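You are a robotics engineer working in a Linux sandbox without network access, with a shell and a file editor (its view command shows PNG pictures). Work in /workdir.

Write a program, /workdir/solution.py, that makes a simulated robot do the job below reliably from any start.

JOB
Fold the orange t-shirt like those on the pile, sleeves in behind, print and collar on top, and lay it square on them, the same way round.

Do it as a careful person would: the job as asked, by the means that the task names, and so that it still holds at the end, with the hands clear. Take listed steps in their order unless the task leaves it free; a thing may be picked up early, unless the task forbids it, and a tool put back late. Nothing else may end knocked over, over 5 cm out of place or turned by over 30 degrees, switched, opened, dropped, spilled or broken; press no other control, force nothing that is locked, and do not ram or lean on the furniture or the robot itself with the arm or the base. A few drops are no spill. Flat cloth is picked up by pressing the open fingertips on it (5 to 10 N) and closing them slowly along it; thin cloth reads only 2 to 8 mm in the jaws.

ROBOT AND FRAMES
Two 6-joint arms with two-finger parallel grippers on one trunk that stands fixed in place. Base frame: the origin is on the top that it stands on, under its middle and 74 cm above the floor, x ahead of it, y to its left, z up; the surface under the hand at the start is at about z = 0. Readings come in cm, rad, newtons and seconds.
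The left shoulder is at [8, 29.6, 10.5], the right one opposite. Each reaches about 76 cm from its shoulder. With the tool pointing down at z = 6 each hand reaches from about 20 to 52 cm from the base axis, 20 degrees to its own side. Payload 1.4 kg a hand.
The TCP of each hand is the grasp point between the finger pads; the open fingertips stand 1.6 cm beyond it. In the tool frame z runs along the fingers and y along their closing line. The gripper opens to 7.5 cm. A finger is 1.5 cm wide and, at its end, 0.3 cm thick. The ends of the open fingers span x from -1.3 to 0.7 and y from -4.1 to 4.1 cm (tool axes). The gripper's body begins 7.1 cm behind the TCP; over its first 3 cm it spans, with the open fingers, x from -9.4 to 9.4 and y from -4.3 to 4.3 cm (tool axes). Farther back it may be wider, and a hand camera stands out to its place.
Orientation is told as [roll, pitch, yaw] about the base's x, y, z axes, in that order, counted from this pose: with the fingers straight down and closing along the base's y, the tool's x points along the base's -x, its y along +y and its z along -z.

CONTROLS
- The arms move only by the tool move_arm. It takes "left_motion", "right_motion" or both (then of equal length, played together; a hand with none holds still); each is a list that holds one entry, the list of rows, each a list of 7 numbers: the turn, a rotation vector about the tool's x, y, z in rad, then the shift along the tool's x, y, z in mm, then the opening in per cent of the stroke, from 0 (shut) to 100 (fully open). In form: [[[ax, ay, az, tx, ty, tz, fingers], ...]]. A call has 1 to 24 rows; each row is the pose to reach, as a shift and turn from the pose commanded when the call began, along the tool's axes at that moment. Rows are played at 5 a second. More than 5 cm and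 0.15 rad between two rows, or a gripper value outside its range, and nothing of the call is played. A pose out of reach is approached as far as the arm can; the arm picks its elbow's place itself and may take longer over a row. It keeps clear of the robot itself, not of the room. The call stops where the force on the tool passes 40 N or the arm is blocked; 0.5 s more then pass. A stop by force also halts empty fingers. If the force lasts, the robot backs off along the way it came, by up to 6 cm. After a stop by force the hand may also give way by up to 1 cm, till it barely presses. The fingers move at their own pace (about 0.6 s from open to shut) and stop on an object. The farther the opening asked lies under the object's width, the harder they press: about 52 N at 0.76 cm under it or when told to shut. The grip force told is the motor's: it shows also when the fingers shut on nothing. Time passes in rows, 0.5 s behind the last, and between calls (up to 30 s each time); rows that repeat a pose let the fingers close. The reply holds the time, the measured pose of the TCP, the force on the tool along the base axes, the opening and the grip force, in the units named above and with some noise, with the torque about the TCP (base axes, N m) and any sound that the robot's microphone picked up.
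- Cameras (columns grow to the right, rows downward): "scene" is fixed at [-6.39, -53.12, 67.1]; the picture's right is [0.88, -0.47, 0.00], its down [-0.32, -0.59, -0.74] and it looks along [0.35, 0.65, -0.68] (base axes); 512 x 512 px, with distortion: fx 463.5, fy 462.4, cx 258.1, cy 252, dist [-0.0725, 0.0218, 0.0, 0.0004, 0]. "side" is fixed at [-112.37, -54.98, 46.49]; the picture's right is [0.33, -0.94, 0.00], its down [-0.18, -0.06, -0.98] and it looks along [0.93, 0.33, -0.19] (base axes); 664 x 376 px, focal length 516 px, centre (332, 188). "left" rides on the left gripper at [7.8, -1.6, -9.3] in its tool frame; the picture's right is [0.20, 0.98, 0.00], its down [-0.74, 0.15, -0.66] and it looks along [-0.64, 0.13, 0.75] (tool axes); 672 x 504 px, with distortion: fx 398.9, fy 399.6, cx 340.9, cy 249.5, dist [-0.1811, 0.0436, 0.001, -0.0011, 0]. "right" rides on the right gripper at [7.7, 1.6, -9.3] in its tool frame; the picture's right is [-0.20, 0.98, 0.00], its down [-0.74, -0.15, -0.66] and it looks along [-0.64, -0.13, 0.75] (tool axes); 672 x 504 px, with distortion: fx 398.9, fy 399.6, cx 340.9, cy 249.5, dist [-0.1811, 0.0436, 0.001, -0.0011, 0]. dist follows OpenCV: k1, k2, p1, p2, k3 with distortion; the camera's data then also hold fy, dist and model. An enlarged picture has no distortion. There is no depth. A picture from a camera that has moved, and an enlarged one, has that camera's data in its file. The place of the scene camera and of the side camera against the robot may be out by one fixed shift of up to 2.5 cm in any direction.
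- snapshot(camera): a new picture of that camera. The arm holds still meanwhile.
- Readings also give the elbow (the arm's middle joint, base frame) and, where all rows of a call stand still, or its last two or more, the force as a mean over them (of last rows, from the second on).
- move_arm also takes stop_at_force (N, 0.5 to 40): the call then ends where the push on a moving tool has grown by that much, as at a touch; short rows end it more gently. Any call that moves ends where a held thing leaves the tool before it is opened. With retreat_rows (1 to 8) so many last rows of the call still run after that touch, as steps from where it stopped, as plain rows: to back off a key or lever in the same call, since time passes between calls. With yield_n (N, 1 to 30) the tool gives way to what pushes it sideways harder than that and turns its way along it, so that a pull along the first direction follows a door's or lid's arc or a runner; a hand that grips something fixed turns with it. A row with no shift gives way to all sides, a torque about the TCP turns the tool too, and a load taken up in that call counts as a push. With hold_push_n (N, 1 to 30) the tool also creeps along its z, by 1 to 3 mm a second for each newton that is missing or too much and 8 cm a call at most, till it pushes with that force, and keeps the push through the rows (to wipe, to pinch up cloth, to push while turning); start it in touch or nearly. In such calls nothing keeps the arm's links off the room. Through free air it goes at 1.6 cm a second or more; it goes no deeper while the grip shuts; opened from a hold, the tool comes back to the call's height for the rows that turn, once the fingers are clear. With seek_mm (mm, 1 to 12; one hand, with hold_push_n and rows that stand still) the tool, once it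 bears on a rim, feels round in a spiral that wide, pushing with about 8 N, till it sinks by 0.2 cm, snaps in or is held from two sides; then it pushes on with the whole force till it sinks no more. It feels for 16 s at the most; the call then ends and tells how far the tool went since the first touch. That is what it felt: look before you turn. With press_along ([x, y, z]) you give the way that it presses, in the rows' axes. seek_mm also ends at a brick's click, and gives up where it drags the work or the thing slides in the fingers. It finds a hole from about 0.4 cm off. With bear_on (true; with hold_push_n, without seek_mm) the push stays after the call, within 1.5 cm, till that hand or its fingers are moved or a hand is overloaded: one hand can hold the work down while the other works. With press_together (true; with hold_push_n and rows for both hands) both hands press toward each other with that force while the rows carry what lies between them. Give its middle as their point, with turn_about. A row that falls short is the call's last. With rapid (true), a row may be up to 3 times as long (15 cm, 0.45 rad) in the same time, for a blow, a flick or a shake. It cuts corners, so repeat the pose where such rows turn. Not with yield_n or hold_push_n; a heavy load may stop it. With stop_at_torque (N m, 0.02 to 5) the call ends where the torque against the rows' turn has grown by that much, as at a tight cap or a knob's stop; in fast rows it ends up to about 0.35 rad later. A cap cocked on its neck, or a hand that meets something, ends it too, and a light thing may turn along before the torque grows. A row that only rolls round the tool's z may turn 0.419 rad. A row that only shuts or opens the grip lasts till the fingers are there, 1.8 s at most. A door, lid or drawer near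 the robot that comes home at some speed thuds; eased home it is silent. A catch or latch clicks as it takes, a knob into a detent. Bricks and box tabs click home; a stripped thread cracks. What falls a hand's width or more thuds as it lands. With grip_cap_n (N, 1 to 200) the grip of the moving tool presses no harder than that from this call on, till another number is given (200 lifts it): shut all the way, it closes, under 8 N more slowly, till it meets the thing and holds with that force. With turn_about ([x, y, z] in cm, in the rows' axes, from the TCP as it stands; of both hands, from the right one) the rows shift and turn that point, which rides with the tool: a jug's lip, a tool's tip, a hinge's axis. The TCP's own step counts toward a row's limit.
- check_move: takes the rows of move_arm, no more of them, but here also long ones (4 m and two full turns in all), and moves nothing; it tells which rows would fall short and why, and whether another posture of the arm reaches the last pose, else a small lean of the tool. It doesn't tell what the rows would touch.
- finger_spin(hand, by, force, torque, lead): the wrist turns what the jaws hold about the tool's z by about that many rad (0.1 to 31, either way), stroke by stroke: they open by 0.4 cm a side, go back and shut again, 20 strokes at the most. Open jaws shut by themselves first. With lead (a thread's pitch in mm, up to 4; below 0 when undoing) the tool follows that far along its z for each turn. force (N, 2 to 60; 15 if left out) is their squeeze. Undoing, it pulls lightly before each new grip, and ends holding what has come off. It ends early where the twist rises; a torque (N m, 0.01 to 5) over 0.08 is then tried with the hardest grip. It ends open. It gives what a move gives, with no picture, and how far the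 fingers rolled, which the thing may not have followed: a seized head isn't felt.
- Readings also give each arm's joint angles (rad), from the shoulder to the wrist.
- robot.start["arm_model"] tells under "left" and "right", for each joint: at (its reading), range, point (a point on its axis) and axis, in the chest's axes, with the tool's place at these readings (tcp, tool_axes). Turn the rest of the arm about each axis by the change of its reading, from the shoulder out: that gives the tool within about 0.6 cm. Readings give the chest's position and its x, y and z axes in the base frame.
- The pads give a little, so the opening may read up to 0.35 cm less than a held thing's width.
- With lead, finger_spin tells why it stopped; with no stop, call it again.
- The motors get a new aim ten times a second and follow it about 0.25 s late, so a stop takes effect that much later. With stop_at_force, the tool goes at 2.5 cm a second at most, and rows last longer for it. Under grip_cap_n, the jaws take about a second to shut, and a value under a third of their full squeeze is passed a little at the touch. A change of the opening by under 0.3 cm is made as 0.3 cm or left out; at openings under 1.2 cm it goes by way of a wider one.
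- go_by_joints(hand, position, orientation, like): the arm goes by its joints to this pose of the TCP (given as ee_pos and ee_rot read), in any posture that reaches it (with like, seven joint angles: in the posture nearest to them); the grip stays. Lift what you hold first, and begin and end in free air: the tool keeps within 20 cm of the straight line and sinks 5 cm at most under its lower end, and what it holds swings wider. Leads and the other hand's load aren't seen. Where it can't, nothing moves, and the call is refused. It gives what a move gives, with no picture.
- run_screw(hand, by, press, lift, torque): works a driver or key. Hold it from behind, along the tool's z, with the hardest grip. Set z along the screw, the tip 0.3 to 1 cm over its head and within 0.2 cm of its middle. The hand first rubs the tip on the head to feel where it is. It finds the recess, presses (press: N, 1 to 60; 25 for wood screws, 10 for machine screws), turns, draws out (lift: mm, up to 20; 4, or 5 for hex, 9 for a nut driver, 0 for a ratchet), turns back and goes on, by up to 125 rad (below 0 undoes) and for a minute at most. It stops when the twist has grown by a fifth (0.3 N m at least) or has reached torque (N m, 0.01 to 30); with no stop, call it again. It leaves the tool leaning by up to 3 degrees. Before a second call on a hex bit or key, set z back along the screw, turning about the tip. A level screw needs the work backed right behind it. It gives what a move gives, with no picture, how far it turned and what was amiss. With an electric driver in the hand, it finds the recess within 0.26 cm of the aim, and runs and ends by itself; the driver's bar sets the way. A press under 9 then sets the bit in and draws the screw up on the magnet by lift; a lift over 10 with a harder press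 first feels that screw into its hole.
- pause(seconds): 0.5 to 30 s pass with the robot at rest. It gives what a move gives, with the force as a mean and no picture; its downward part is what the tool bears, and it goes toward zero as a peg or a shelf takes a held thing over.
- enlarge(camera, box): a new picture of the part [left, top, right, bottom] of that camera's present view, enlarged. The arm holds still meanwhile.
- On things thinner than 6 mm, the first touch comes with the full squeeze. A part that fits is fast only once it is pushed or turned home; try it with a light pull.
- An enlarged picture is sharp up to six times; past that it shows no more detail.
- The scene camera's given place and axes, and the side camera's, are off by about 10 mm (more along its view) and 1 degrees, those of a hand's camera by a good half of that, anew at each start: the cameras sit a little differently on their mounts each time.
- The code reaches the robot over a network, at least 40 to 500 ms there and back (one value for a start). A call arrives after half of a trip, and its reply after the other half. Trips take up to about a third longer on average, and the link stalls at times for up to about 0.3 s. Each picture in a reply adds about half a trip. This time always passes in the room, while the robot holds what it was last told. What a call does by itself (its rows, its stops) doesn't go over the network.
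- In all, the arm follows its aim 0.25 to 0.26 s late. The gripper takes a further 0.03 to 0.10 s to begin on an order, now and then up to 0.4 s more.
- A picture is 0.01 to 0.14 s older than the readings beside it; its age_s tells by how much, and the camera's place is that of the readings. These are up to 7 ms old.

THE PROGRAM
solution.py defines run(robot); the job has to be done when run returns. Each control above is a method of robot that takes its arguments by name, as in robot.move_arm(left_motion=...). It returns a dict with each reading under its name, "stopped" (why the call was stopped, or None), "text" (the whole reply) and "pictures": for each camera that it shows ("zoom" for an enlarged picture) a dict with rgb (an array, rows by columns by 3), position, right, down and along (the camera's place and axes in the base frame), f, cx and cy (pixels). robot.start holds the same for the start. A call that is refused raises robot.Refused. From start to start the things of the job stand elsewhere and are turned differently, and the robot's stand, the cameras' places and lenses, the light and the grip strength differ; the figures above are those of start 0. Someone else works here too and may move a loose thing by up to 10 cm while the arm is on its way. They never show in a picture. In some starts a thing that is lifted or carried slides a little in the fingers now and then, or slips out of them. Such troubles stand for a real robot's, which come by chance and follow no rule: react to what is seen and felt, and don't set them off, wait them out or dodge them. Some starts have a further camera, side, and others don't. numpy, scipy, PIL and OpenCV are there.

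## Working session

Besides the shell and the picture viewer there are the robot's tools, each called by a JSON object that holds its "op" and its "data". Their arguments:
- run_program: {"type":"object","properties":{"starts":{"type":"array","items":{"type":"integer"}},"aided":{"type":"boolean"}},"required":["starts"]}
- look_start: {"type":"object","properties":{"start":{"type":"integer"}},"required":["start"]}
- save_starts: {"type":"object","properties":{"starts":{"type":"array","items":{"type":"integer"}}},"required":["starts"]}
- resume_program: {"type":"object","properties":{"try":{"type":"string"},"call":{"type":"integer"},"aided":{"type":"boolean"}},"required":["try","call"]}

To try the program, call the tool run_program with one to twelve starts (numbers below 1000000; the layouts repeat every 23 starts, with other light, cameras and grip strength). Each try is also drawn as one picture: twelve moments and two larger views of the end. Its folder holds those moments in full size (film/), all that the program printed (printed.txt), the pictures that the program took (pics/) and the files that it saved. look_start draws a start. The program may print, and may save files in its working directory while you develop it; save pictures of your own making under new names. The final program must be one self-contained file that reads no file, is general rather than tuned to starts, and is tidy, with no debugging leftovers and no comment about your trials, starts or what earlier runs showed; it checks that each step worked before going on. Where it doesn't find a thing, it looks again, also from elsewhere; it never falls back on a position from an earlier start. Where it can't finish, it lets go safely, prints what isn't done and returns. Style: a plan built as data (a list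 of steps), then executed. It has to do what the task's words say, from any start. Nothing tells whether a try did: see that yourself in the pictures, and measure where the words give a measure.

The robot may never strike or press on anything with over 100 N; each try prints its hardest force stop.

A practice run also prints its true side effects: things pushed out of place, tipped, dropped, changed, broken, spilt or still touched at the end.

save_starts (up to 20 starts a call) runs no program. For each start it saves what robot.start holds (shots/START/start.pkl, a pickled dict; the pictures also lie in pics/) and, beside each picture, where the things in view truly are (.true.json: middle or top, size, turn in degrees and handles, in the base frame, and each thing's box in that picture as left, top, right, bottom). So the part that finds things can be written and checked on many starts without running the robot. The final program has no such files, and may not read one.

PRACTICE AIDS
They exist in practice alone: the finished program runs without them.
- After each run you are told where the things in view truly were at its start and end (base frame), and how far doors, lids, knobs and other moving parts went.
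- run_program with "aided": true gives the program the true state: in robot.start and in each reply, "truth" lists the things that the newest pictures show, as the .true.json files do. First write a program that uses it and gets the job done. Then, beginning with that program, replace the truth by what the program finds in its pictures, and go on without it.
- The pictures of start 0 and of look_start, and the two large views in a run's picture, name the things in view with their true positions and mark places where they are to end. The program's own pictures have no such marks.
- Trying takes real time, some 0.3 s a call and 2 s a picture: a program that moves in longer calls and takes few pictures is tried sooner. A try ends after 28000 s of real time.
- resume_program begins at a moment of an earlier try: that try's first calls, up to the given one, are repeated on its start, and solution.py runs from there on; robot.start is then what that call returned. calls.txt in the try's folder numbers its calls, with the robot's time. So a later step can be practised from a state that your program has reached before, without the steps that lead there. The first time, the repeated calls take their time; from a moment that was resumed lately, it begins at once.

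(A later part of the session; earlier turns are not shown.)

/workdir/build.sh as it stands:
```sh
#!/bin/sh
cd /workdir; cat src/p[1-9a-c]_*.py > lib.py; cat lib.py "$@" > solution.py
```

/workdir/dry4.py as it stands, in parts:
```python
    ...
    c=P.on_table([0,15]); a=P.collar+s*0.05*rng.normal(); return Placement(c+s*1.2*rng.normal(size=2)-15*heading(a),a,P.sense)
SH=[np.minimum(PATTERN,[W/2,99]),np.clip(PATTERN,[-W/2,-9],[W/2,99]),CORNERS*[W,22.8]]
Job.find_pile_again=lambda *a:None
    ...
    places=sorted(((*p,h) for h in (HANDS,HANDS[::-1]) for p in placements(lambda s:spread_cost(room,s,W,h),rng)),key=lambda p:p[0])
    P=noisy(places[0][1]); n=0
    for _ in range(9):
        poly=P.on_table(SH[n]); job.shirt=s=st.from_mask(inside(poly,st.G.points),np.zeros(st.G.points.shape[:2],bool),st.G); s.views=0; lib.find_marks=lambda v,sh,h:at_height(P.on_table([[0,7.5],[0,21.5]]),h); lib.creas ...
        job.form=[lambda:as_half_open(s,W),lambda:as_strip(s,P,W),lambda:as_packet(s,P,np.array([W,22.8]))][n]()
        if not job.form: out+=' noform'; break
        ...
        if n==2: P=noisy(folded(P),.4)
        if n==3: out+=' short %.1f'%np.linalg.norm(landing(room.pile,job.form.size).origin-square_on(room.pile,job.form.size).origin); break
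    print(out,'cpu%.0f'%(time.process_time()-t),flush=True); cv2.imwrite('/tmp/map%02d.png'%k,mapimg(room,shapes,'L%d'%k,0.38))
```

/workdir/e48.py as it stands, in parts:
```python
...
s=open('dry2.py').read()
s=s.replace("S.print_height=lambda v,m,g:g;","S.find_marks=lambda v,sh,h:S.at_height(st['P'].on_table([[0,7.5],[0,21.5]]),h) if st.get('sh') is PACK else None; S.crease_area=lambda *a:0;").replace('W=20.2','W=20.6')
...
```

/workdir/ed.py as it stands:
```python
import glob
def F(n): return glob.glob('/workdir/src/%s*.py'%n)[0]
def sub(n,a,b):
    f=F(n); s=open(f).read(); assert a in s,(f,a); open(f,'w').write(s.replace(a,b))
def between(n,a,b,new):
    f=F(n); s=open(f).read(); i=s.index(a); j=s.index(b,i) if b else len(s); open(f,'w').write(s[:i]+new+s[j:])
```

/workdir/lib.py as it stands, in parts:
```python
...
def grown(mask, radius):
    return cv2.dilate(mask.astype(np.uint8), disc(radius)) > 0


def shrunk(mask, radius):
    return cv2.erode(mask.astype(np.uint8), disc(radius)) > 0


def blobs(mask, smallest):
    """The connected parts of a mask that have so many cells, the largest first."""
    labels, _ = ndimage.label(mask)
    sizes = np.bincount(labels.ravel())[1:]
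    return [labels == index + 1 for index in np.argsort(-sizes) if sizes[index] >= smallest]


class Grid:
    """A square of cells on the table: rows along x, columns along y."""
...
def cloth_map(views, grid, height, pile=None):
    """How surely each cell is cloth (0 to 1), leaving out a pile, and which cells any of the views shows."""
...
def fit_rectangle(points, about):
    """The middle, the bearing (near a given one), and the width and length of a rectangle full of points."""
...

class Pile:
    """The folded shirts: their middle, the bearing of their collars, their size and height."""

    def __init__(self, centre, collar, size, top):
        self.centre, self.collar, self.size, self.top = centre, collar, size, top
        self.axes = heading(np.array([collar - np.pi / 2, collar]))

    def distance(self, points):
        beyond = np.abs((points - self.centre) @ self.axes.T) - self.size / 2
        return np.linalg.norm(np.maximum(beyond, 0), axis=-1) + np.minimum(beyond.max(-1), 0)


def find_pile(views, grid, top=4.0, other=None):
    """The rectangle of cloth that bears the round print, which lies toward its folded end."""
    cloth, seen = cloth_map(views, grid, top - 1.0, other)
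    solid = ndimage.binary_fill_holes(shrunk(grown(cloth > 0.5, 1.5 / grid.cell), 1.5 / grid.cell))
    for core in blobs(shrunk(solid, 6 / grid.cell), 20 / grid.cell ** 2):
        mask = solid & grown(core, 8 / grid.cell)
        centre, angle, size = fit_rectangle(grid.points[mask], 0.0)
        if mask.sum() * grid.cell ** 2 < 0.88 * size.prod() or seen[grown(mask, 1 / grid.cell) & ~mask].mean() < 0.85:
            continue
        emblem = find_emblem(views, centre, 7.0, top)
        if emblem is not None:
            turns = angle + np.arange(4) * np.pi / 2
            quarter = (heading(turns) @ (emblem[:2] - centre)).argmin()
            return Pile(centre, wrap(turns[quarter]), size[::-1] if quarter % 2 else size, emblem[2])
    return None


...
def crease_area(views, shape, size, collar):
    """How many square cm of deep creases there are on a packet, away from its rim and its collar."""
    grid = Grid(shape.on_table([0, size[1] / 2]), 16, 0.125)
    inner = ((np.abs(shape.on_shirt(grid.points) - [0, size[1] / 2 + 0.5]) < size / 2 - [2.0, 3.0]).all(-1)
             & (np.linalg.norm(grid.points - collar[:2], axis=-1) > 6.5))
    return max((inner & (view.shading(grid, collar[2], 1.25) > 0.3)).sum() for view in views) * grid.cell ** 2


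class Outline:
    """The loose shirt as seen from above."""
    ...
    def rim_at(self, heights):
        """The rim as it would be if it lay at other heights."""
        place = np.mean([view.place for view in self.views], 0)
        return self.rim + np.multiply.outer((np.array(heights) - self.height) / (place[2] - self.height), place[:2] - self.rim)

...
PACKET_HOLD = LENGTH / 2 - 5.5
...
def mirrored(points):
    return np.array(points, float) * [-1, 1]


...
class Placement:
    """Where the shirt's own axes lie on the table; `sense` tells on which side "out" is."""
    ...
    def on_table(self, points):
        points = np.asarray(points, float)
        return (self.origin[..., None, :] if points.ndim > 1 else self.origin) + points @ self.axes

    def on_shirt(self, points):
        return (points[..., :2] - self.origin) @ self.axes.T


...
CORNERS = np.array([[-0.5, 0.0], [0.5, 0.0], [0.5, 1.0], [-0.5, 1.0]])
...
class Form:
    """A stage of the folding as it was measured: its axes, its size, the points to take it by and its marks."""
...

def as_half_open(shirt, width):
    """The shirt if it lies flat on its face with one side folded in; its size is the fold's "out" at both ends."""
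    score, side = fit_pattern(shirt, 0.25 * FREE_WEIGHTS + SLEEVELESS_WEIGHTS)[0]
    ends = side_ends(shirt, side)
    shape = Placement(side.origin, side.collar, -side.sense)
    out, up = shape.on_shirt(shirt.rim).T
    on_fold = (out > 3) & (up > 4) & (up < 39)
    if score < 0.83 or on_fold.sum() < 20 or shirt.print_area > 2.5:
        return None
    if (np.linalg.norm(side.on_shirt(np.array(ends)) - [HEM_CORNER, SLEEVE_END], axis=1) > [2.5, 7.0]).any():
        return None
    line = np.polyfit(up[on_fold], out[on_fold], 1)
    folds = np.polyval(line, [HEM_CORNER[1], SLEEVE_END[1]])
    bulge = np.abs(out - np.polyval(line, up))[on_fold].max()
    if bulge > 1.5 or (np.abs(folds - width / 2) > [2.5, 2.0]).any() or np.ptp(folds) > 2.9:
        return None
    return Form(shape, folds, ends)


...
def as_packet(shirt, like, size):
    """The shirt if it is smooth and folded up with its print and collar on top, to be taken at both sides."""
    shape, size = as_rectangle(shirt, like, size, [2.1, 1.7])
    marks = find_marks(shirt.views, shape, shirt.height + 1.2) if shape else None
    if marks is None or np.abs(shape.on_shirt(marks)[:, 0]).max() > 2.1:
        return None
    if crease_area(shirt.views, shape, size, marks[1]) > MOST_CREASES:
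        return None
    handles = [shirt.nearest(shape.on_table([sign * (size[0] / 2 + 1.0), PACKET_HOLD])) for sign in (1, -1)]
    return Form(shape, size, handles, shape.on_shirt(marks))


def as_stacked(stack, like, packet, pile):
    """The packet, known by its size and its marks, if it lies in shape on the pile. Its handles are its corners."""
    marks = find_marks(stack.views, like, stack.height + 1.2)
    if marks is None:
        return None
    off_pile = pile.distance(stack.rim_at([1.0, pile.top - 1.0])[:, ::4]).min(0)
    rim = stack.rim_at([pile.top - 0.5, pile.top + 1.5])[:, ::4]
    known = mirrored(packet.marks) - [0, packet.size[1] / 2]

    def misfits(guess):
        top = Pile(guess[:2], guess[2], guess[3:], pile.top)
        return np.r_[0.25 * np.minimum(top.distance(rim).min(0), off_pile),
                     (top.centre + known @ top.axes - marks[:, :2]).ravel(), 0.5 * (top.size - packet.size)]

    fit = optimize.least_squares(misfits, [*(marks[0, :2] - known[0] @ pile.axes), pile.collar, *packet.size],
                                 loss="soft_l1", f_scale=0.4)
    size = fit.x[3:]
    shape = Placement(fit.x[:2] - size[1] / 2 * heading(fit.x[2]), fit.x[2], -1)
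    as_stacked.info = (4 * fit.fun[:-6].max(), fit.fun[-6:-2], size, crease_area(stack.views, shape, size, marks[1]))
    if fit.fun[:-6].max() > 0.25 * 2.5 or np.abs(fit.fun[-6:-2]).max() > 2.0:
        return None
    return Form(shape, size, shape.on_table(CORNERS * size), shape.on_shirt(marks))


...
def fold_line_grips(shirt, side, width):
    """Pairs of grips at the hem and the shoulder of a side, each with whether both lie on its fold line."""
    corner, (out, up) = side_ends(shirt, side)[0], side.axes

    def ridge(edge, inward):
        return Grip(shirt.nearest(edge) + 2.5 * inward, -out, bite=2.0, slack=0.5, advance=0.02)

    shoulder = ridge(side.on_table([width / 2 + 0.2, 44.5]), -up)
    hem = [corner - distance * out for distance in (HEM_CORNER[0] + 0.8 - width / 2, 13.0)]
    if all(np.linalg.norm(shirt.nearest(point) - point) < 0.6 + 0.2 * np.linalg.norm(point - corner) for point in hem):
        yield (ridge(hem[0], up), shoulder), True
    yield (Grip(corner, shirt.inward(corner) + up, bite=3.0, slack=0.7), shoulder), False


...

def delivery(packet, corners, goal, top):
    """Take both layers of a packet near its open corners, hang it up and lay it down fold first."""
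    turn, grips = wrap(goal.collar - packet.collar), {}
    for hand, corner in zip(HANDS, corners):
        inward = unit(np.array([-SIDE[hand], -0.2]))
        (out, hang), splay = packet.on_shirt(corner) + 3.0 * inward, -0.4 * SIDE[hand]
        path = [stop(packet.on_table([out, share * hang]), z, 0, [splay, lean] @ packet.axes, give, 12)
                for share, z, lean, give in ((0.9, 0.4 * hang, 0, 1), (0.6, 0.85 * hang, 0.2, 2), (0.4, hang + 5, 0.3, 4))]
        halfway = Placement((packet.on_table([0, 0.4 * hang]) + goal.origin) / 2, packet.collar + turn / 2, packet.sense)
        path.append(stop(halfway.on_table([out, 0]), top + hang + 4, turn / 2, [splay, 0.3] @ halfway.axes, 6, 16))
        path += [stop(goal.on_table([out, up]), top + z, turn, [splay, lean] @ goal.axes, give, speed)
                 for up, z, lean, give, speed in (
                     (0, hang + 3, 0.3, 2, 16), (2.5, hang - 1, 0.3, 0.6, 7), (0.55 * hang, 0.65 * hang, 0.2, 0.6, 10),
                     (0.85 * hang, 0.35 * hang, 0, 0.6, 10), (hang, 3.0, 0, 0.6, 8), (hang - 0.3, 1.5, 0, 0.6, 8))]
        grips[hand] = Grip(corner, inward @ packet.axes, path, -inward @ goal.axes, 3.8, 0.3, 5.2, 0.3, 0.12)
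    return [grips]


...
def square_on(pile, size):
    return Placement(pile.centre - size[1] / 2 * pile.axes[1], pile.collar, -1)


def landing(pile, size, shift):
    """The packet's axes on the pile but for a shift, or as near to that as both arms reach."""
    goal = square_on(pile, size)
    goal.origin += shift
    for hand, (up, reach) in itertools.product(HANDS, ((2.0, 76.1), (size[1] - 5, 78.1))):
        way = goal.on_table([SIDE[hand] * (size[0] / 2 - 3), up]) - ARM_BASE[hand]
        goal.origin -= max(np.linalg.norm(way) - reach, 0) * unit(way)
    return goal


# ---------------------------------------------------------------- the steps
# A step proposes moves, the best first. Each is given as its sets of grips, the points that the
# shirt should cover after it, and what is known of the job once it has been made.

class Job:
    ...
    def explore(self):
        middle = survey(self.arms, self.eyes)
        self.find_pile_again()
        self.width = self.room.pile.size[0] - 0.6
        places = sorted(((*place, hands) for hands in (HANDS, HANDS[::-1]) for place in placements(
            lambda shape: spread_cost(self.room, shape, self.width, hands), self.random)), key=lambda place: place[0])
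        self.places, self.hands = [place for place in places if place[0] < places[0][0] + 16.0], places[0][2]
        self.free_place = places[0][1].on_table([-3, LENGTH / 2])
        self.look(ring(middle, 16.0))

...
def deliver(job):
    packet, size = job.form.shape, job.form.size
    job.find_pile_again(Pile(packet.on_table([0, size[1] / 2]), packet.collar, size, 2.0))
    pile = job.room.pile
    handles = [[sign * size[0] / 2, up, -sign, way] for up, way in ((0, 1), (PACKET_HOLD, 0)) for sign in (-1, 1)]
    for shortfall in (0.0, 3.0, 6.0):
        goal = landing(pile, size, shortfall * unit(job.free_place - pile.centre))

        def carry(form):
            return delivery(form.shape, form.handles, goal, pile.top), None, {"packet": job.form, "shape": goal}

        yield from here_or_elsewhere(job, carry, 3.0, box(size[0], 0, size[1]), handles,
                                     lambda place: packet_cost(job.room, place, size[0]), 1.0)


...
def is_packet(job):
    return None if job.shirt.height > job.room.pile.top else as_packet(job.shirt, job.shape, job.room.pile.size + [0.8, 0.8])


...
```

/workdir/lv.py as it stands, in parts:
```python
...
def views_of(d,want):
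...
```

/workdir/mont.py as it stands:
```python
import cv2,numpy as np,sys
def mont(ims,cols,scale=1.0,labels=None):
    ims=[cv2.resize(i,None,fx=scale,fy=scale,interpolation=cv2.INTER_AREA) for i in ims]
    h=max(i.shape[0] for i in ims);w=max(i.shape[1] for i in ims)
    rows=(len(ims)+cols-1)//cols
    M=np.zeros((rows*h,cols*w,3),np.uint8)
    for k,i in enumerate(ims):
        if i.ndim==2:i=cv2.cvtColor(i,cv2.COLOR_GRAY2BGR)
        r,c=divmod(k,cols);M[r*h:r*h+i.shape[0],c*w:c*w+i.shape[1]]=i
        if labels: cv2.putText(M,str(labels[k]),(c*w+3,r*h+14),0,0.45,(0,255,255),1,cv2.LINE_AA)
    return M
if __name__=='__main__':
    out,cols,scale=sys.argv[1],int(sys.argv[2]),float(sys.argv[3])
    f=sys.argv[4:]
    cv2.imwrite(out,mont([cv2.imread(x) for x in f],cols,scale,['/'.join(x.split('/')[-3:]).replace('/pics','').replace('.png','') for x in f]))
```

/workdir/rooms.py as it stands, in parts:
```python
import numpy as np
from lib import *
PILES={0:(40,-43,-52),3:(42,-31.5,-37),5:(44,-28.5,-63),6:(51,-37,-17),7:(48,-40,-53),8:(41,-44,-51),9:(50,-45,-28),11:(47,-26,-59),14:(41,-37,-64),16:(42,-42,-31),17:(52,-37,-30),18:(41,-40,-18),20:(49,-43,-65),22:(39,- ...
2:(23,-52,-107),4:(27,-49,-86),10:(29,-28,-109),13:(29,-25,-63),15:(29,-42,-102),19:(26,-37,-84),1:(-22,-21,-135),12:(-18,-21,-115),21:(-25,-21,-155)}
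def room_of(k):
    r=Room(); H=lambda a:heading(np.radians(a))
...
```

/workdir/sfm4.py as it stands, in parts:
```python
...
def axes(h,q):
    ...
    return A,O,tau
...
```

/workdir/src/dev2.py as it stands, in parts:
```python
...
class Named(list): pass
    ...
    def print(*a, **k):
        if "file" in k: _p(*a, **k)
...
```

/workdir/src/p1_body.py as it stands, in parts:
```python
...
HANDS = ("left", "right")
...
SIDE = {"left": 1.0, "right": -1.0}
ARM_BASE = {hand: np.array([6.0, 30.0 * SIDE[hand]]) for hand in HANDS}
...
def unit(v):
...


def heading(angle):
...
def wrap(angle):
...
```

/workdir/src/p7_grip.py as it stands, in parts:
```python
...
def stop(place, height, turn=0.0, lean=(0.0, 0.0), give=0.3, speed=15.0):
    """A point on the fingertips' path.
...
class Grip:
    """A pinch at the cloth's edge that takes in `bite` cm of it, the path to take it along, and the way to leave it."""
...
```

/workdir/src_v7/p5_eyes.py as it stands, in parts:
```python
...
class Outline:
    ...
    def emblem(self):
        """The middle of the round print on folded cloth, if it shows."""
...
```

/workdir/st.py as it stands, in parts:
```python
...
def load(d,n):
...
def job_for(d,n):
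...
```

View /workdir/v/m.png

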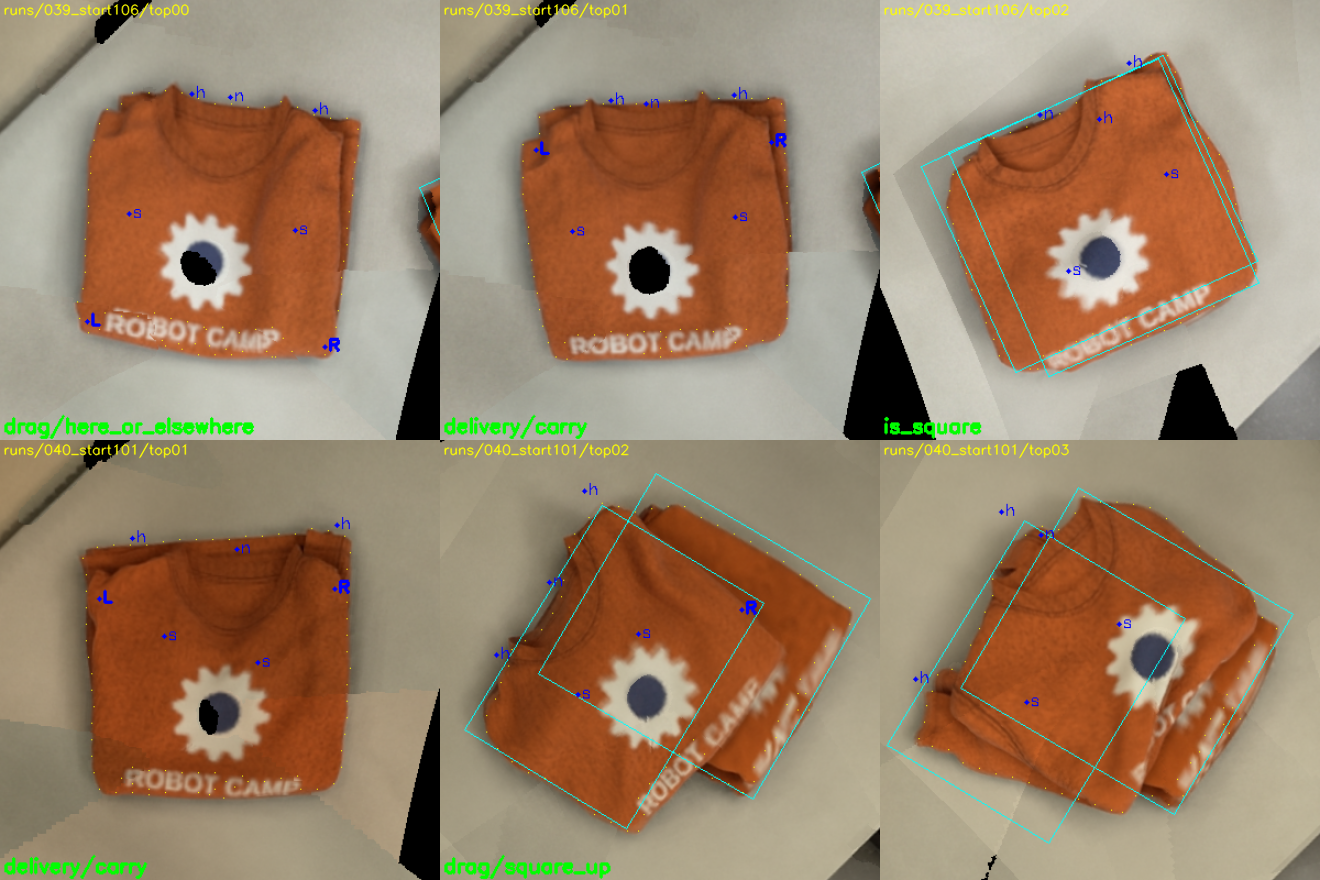

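View /workdir/runs/039_start106/film.png

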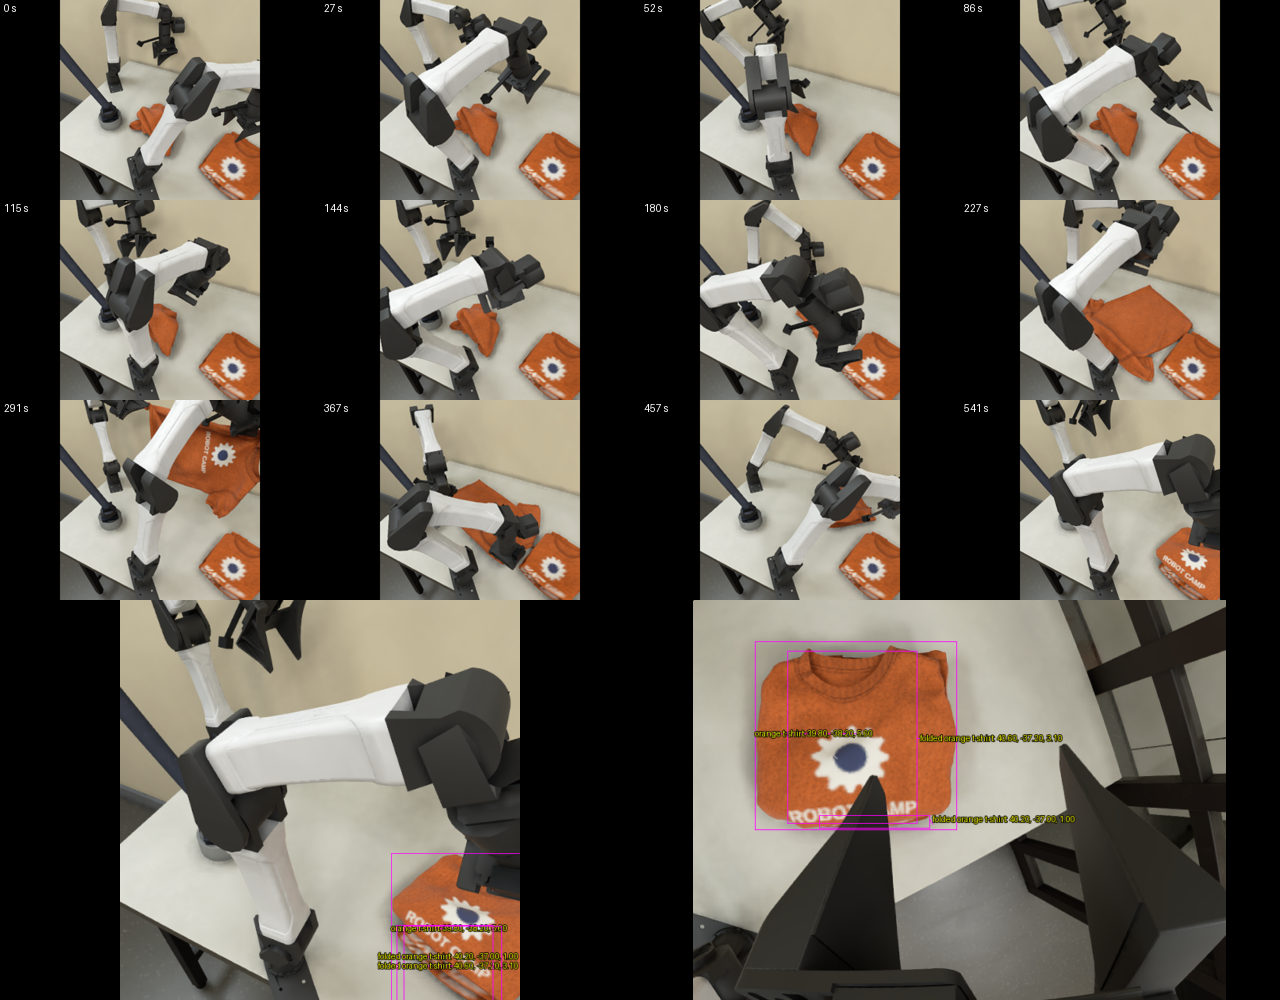

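```bash
cd /workdir && export OMP_NUM_THREADS=1; rm -f v/m.png; P=runs/039_start106/pics; Q=runs/040_start101/pics; ls $Q | grep png | tr '\n' ' '; python mont.py v/m.png 4 0.55 $P/336_left.png $P/337_right.png $P/340_left.png $P/341_right.png $P/322_right.png $P/346_right.png $P/350_right.png $P/353_right.png $(ls $Q/*.png | sed -n '9,16p'); python - <<'EOF'
import json
for t in json.load(open('/workdir/shots/9/pics/000_scene.true.json'))['things']: print(t)
EOF
```

```text
408_right.png 411_right.png 414_right.png 427_left.png 428_right.png 431_right.png 434_right.png 437_right.png 444_left.png 445_right.png 449_left.png 450_right.png 455_right.png 458_right.png 461_right.png 468_right.png 475_right.png 478_right.png 481_right.png 484_right.png 487_right.png 490_right.png {'name': 'orange t-shirt', 'centre': [16.2, -4.9, 2.6], 'corners': [[20.4, -19.8, 1.6], [24.0, 0.4, 2.2], [15.8, 9.5, 0.2], [3.3, -5.3, 0.8]], 'top_z': 8.0, 'own_corners': [[11.4, -6.4, 0.2], [17.6, -5.5, 2.7], [3.6, -4.3, 0.2], [19.5, -13.0, 0.1]], 'lies_open': 0.2, 'neck': [15.5, 7.7, 0.3], 'box': [196, 260, 309, 363]}
{'name': 'folded orange t-shirt', 'centre': [50.5, -45.1, 3.1], 'size': [21.5, 24.4, 2.1], 'yaw': -28.0, 'tilt': 0, 'foot_top_z': [2.1, 4.1], 'box': [468, 364, 524, 496]}
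{'name': 'folded orange t-shirt', 'centre': [49.7, -44.6, 1.0], 'size': [21.5, 24.4, 2.1], 'yaw': -31.0, 'tilt': 0, 'foot_top_z': [-0.2, 2.2], 'box': [463, 370, 524, 504]}
```

View /workdir/v/m.png

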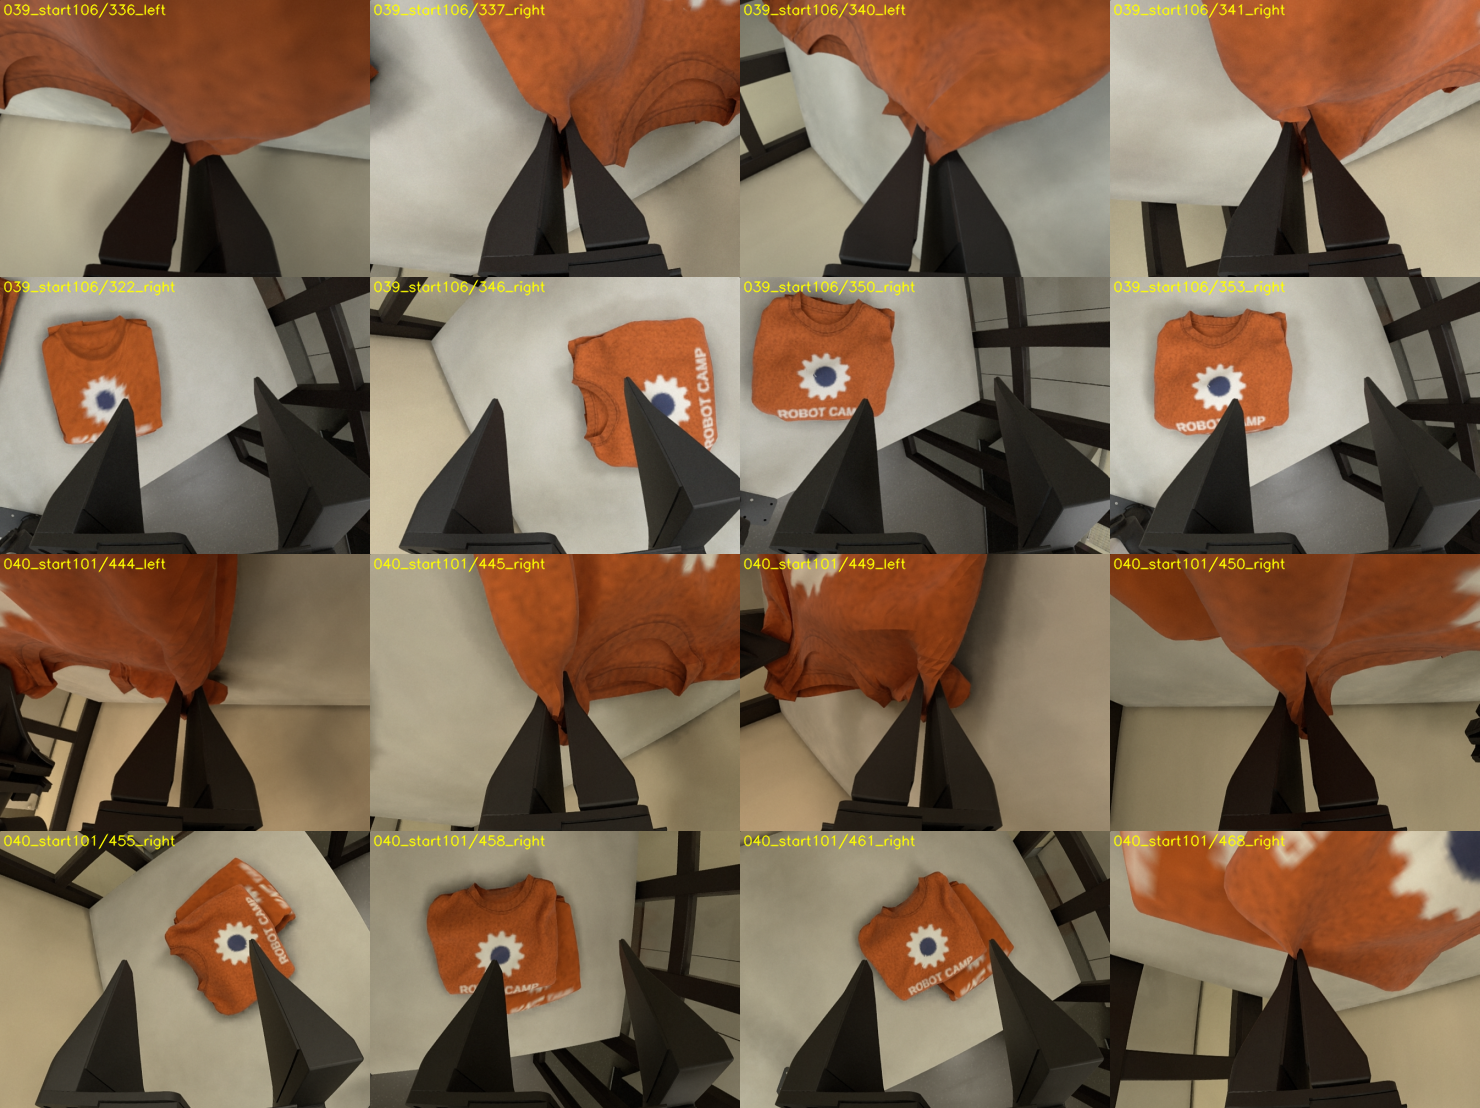

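```bash
cd /workdir && export OMP_NUM_THREADS=1; cat > u24.py <<'EOF'
from lv import *
import lv,shutil
for d,base in (('039_start106','038_start106'),('040_start101','038_start101')):
    if not os.path.exists('runs/%s/state00.pkl'%d): shutil.copy('runs/%s/state00.pkl'%base,'runs/%s/state00.pkl'%d)
    o,V=views_of(d,lambda n,t:True); p0=Pile(*o['pile']); q=o['piles'][0]
    for vs in (V[:3],V[5:8],V[12:15]):
        for h in (2,3.1,4,6):
            g=Grid(p0.centre,19,.125); cl,seen=cloth_map(vs,g,h); m=blobs(ndimage.binary_fill_holes(shrunk(grown(cl>.5,10),10)),100)[0]; c,a,s=fit_rectangle(g.points[m],p0.collar)
            ax=heading(np.radians(q['yaw']+np.array([0,90]))); P=(g.points[m]-q['centre'][:2])@ax.T
            print(d,h,s,'extent',P.min(0),P.max(0),np.ptp(P,axis=0),'camz',[round(v.place[2]) for v in vs])
import rooms
for k in range(23):
    p=rooms.room_of(k).pile; g=square_on(p,np.array([21,22.5])); 
    print(k,p.centre,round(np.degrees(p.collar)),*[(h[0],np.linalg.norm(g.on_table([[SIDE[h]*7.5,u] for u in (2,17.4)])-ARM_BASE[h],axis=1)) for h in HANDS],'u',unit(ARM_BASE['left']-p.centre)@p.axes.T)
EOF
python u24.py
```

```text
039_start106 2 [20.5 22.3] extent [-10.4 -12.8] [10.7 11.2] [21.1 24. ] camz [44, 45, 44]
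039_start106 3.1 [20.1 21.9] extent [-10.3 -12.8] [10.4 10.7] [20.6 23.5] camz [44, 45, 44]
039_start106 4 [19.7 21.4] extent [-10.2 -12.8] [10.  10.2] [20.2 23. ] camz [44, 45, 44]
039_start106 6 [18.8 20.3] extent [-10.  -12.8] [9.4 9.3] [19.4 22. ] camz [44, 45, 44]
039_start106 2 [20.8 22.4] extent [-10.7 -12.8] [10.6 11.1] [21.3 23.9] camz [46, 44, 43]
039_start106 3.1 [20.3 21.9] extent [-10.6 -12.7] [10.2 10.7] [20.8 23.5] camz [46, 44, 43]
039_start106 4 [19.8 21.6] extent [-10.6 -12.7] [ 9.8 10.4] [20.3 23.1] camz [46, 44, 43]
039_start106 6 [18.9 20.6] extent [-10.5 -12.6] [9.  9.7] [19.5 22.3] camz [46, 44, 43]
039_start106 2 [25.7 23.6] extent [-14.4 -12.6] [12.9 12.4] [27.3 25. ] camz [43, 48, 47]
039_start106 3.1 [25.3 22.9] extent [-14.3 -12.4] [12.6 12. ] [26.9 24.3] camz [43, 48, 47]
039_start106 4 [24.9 22.5] extent [-14.1 -12.1] [12.3 11.6] [26.4 23.8] camz [43, 48, 47]
039_start106 6 [24.2 21.3] extent [-13.9 -11.7] [11.7 10.7] [25.7 22.5] camz [43, 48, 47]
040_start101 2 [21.2 22.6] extent [-11.5 -13.1] [10.3 10.8] [21.8 23.9] camz [47, 50, 47]
040_start101 3.1 [20.6 22.2] extent [-11.6 -13. ] [ 9.7 10.4] [21.3 23.4] camz [47, 50, 47]
040_start101 4 [20.2 21.7] extent [-11.7 -13. ] [ 9.2 10.1] [20.8 23.1] camz [47, 50, 47]
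040_start101 6 [19.4 20.6] extent [-11.8 -12.7] [8.1 9.3] [19.9 22. ] camz [47, 50, 47]
040_start101 2 [20.9 22.5] extent [-11.3 -13.2] [10.2 10.7] [21.5 23.9] camz [42, 47, 47]
040_start101 3.1 [20.4 21.9] extent [-11.2 -13. ] [ 9.7 10.4] [20.9 23.3] camz [42, 47, 47]
040_start101 4 [19.9 21.5] extent [-11.2 -12.8] [ 9.2 10.1] [20.4 22.9] camz [42, 47, 47]
040_start101 6 [18.9 20.3] extent [-11.1 -12.4] [8.3 9.4] [19.5 21.8] camz [42, 47, 47]
040_start101 2 [28.7 25.7] extent [-20.1 -13. ] [10.3 15.5] [30.4 28.5] camz [48, 46, 50]
040_start101 3.1 [28.1 25.1] extent [-20.1 -12.7] [ 9.6 15.1] [29.7 27.8] camz [48, 46, 50]
040_start101 4 [27.4 24.5] extent [-19.7 -12.5] [ 9.1 14.4] [28.7 26.9] camz [48, 46, 50]
040_start101 6 [26.1 23.4] extent [-19.6 -11.9] [ 7.9 13.9] [27.5 25.8] camz [48, 46, 50]
0 [ 40. -43.] 38 ('l', array([76.1, 72. ])) ('r', array([39.8, 46. ])) u [-1.   0.2]
1 [-22. -21.] -45 ('l', array([48.9, 53.3])) ('r', array([41.1, 29. ])) u [-1.  -0.3]
2 [ 23. -52.] -17 ('l', array([72.9, 80.6])) ('r', array([27.1, 37.2])) u [-0.9 -0.5]
3 [ 42.  -31.5] 53 ('l', array([68.9, 62. ])) ('r', array([38.8, 45.7])) u [-0.9  0.4]
4 [ 27. -49.] 4 ('l', array([73. , 75.9])) ('r', array([29.8, 38. ])) u [-1.  -0.2]
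5 [ 44.  -28.5] 27 ('l', array([61.9, 63.3])) ('r', array([34.5, 46.9])) u [-1.  -0.1]
6 [ 51. -37.] 73 ('l', array([81.6, 71. ])) ('r', array([52.7, 54.1])) u [-0.8  0.6]
7 [ 48. -40.] 37 ('l', array([75.8, 73.7])) ('r', array([44.7, 52.9])) u [-1.   0.1]
8 [ 41. -44.] 39 ('l', array([77.5, 73.2])) ('r', array([41.4, 47.3])) u [-1.   0.2]
9 [ 50. -45.] 62 ('l', array([86.2, 77.4])) ('r', array([53.4, 55.1])) u [-0.9  0.5]
10 [ 29. -28.] -19 ('l', array([50.7, 61.5])) ('r', array([12. , 27.3])) u [-0.8 -0.7]
11 [ 47. -26.] 31 ('l', array([61.7, 62.9])) ('r', array([37.6, 50.1])) u [-1.  -0.1]
12 [-18. -21.] -25 ('l', array([49.8, 49.2])) ('r', array([36.1, 21.6])) u [-1.  0.]
13 [ 29. -25.] 27 ('l', array([53.7, 52. ])) ('r', array([19.1, 31.9])) u [-1.   0.1]
14 [ 41. -37.] 26 ('l', array([68.4, 68.6])) ('r', array([34.9, 45.2])) u [-1. -0.]
15 [ 29. -42.] -12 ('l', array([64.6, 72.7])) ('r', array([21.4, 34.3])) u [-0.9 -0.5]
16 [ 42. -42.] 59 ('l', array([80. , 70.9])) ('r', array([44.5, 46.8])) u [-0.8  0.5]
17 [ 52. -37.] 60 ('l', array([79.3, 71.9])) ('r', array([51.4, 55.8])) u [-0.9  0.4]
18 [ 41. -40.] 72 ('l', array([80.5, 68.6])) ('r', array([44.6, 44.5])) u [-0.7  0.7]
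19 [ 26. -37.] 6 ('l', array([61.3, 64.1])) ('r', array([19.3, 30.2])) u [-1.  -0.2]
20 [ 49. -43.] 25 ('l', array([76.8, 78.1])) ('r', array([44.6, 54.5])) u [-1.  -0.1]
21 [-25. -21.] -65 ('l', array([48.4, 57.6])) ('r', array([44.1, 35.2])) u [-0.8 -0.6]
22 [ 39. -35.] 47 ('l', array([69.9, 63.8])) ('r', array([36.3, 43. ])) u [-0.9  0.3]
```

```bash
cd /workdir && export OMP_NUM_THREADS=1 && cat > e50.py <<'EOF'
from ed import *
sub('p5','size[::-1] if quarter % 2 else size, emblem[2])','''size[::-1] if quarter % 2 else size,
                        FOLDED_THICKNESS * max(round(emblem[2] / FOLDED_THICKNESS), 2))''')
sub('p5','class Pile:','FOLDED_THICKNESS = 2.0\n\n\nclass Pile:')
sub('pa','self.room.pile.size[0] - 0.6','self.room.pile.size[0] - 1.5')
sub('pa','job.room.pile.size + [0.8, 0.8]','job.room.pile.size + [0.5, 0.9]')
sub('p6','size, [2.1, 1.7])','size, [1.9, 1.7])')
sub('p8','[width / 2 + 0.2, 44.5]','[width / 2 + 0.2, 45.0]')
between('p8','def delivery(',None,'''def hanging(point, slant):
    """For a packet that hangs at a slant: how far it reaches under a grip, and the way in which it is laid down."""
    way = np.array([-np.sin(slant), np.cos(slant)])
    return point @ way + abs(way[0]) * (abs(point[0]) + 1.5), way


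def delivery(packet, corners, goal, slant, top):
    """Take all layers of a packet near its open corners, hang it up and lay it down from its fold on."""
    turn, grips = wrap(goal.collar - packet.collar), {}
    for hand, corner in zip(HANDS, corners):
        inward = unit(np.array([-SIDE[hand], -0.2]))
        held, splay = packet.on_shirt(corner) + 3.0 * inward, -0.4 * SIDE[hand]
        (out, hang), (drop, way) = held, hanging(held, slant)
        path = [stop(packet.on_table([out, share * hang]), z, 0, [splay, lean] @ packet.axes, give, 12)
                for share, z, lean, give in ((0.9, 0.4 * hang, 0, 1), (0.6, 0.85 * hang, 0.2, 2), (0.4, hang + 5, 0.3, 4))]
        halfway = Placement((packet.on_table([0, 0.4 * hang]) + goal.origin) / 2, packet.collar + (turn - slant) / 2, packet.sense)
        path.append(stop(halfway.on_table([out, 0]), top + hang + 4, (turn - slant) / 2, [splay, 0.3] @ halfway.axes, 6, 16))
        path += [stop(goal.on_table(held - back * way), top + z, turn - share * slant,
                      [splay - share * slant, 0.3 * share] @ goal.axes, give, speed)
                 for back, z, share, give, speed in (
                     (drop, drop + 3, 1.0, 2, 16), (drop - 2.5, drop - 1, 1.0, 0.6, 7), (0.45 * drop, 0.65 * drop, 0.6, 0.6, 10),
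                     (0.15 * drop, 0.35 * drop, 0.2, 0.6, 10), (0.0, 3.0, 0.0, 0.6, 8), (0.3, 1.2, 0.0, 0.6, 8))]
        grips[hand] = Grip(corner, inward @ packet.axes, path, -inward @ goal.axes, 3.8, 0.3, 5.2, 0.3, 0.12)
    return [grips]
''')
between('p9','def landing(',None,'''def landing(pile, size, shift):
    """Where to lay the packet, on the pile but for a shift, and at what slant, for both arms to come nearest to that."""
    def within_reach(slant):
        goal = square_on(pile, size)
        goal.origin += shift
        for hand, (share, reach) in itertools.product(HANDS, ((0.87, 76.6), (0.0, 78.1))):
            held = np.array([SIDE[hand] * (size[0] / 2 - 3), PACKET_HOLD - 0.6])
            out = goal.on_table(held - share * np.multiply(*hanging(held, slant))) - ARM_BASE[hand]
            goal.origin -= max(np.linalg.norm(out) - reach, 0) * unit(out)
        return np.linalg.norm(goal.origin - square_on(pile, size).origin - shift) + 2.0 * abs(slant), goal, slant

    return min(map(within_reach, np.linspace(-0.6, 0.6, 25)), key=lambda choice: choice[0])[1:]
''')
sub('pa','goal = landing(pile','goal, slant = landing(pile')
sub('pa','form.handles, goal, pile.top)','form.handles, goal, slant, pile.top)')
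between('p6','    known = mirrored(packet.marks)',None,'''    pattern = CORNERS * packet.size

    def guessed(guess):
        """The axes and the size for a place, a turn, and how far the sides, the fold and the open end have grown out."""
        shape = Placement(guess[:2] - guess[4] * heading(guess[2]), guess[2], -1)
        return shape, packet.size + [2 * guess[3], guess[4] + guess[5]]

    def misfits(guess):
        top = as_pile(*guessed(guess), pile.top)
        return np.r_[0.25 * np.minimum(top.distance(rim).min(0), off_pile),
                     (Placement(guess[:2], guess[2], -1).on_table(packet.marks) - marks[:, :2]).ravel(),
                     guess[3:] * [1.5, 1.0, 1.0]]

    start = [*(marks[0, :2] - packet.marks[0] @ like.axes), like.collar, 0.0, 0.0, 0.0]
    fit = optimize.least_squares(misfits, start, loss="soft_l1", f_scale=0.4)
    shape, size = guessed(fit.x)
    as_stacked.info = (4 * fit.fun[:-7].max(), fit.fun[-7:-3], size, crease_area(stack.views, shape, size, marks[1]))
    if fit.fun[:-7].max() > 0.25 * 2.5 or np.abs(fit.fun[-7:-3]).max() > 2.0:
        return None
    return Form(shape, size, shape.on_table(CORNERS * size), shape.on_shirt(marks))
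''')
sub('p6','    pattern = CORNERS * packet.size\n','')
sub('p6','def as_half_open(','''def as_pile(shape, size, top):
    return Pile(shape.on_table([0, size[1] / 2]), shape.collar, size, top)


def as_half_open(''')
sub('pa','Pile(packet.on_table([0, size[1] / 2]), packet.collar, size, 2.0)','as_pile(packet, size, 2.0)')
EOF
python e50.py; ./build.sh; cat > u25.py <<'EOF'
from st import *
import rooms
for d,n in (('039_start106',2),('040_start101',2),('040_start101',3)):
    job=job_for(d,n); p=job.room.pile; p.top=4.0; p.size=p.size-.5; s=Outline(job.shirt.views,job.shirt.grid,None,5.3)
    f=as_stacked(s,job.shape,job.packet,p); print(d,n,*as_stacked.info)
    if f: print('  ',*(f.handles-p.centre)@p.axes.T,'marks',*(f.shape.on_table(f.marks)-p.centre)@p.axes.T, 'over %.1f'%p.distance(s.rim_at([1,3,5.5])).min(0).max())
for k in range(23):
    p=rooms.room_of(k).pile; z=np.array([20.8,22.8]); g,sl=landing(p,z,0); print(k,'%.2f'%sl,(g.origin-square_on(p,z).origin)@p.axes.T,end='; ')
EOF
python u25.py; sed -i 's/W=20.2/W=18.8/; s/CORNERS\*\[W,22.8\]/CORNERS*[W+1.5,22.8]/; s/np.array(\[W,22.8\])/np.array([W+1.5,22.8])/; s/landing(room.pile,job.form.size).origin/known["shape"].origin/' dry4.py; sed -i 's/P=noisy(places\[0\]\[1\]); n=0/P=noisy(places[0][1]); n=0; job.free_place=P.on_table([-3,23])/' dry4.py; time python dry4.py 1 9 6 16 2 21 1 12 5 10 13
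```

```text
039_start106 2 0.9907613860615214 [-0.3 -0.3  0.1 -0.2] [23.8 20.6] 0.0
   [10.9 -9.8] [-12.9  -9.9] [-13.1  10.7] [10.7 10.8] marks [-2.1 -3.2] [-2.7 10.2] over 3.4
040_start101 2 1.3704089139101256 [ 0.  -0.5  0.2  0.2] [23.5 18.2] 0.296875
   [ 4.3 -4.9] [-19.1  -3.8] [-18.3  14.4] [ 5.2 13.2] marks [-7.6  1.9] [-4.9 14.9] over 8.8
040_start101 3 2.408912134880927 [-2.6  0.1 -3.5  2.4] [24.6 22.1] 0.0
0 0.00 [0. 0.]; 1 0.00 [0. 0.]; 2 0.00 [-2.1 -1.4]; 3 0.00 [0. 0.]; 4 0.00 [0. 0.]; 5 0.00 [0. 0.]; 6 0.40 [0. 0.]; 7 0.00 [0. 0.]; 8 0.10 [0. 0.]; 9 0.60 [-0.9  0.8]; 10 0.00 [0. 0.]; 11 0.00 [0. 0.]; 12 0.00 [0. 0.]; 13 0.00 [0. 0.]; 14 0.00 [0. 0.]; 15 0.00 [0. 0.]; 16 0.30 [0. 0.]; 17 0.20 [-0.1  0.1]; 18 0.35 [0. 0.]; 19 0.00 [0. 0.]; 20 0.05 [-0.1 -0. ]; 21 0.00 [0. 0.]; 22 0.00 [0. 0.]; L9 F0.2/3 slide(24,-80) H1.9/15 slide(8,-3) D1.5/10 short 1.4 cpu11
L6 F0.3/2 slide(21,-96) slide(5,-13) H1.8/24 slide(4,11) D2.2/5 short 0.0 cpu12
L16 F0.2/3 slide(24,-100) H1.9/19 D2.1/4 short 0.0 cpu8
L2 F0.2/13 slide(19,50) H1.8/14 D1.3/12 short 2.8 cpu10
L21 F0.2/4 slide(24,-62) H2.3/5 STUCK cpu47
L1 F0.2/2 slide(25,-62) H1.9/8 STUCK cpu44
L12 F0.3/7 slide(13,-48) H1.7/12 STUCK cpu59
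L5 F0.5/10 slide(25,-90) H2.2/23 slide(4,1) D1.0/1 short 0.0 cpu7
L10 F0.2/2 H1.9/7 slide(12,-41) D0.4/1 short 0.0 cpu5
L13 F0.2/2 H2.6/10 slide(16,-50) D0.5/1 short 0.0 cpu5
real	3m33.869s
user	3m26.350s
sys	0m3.581s
```

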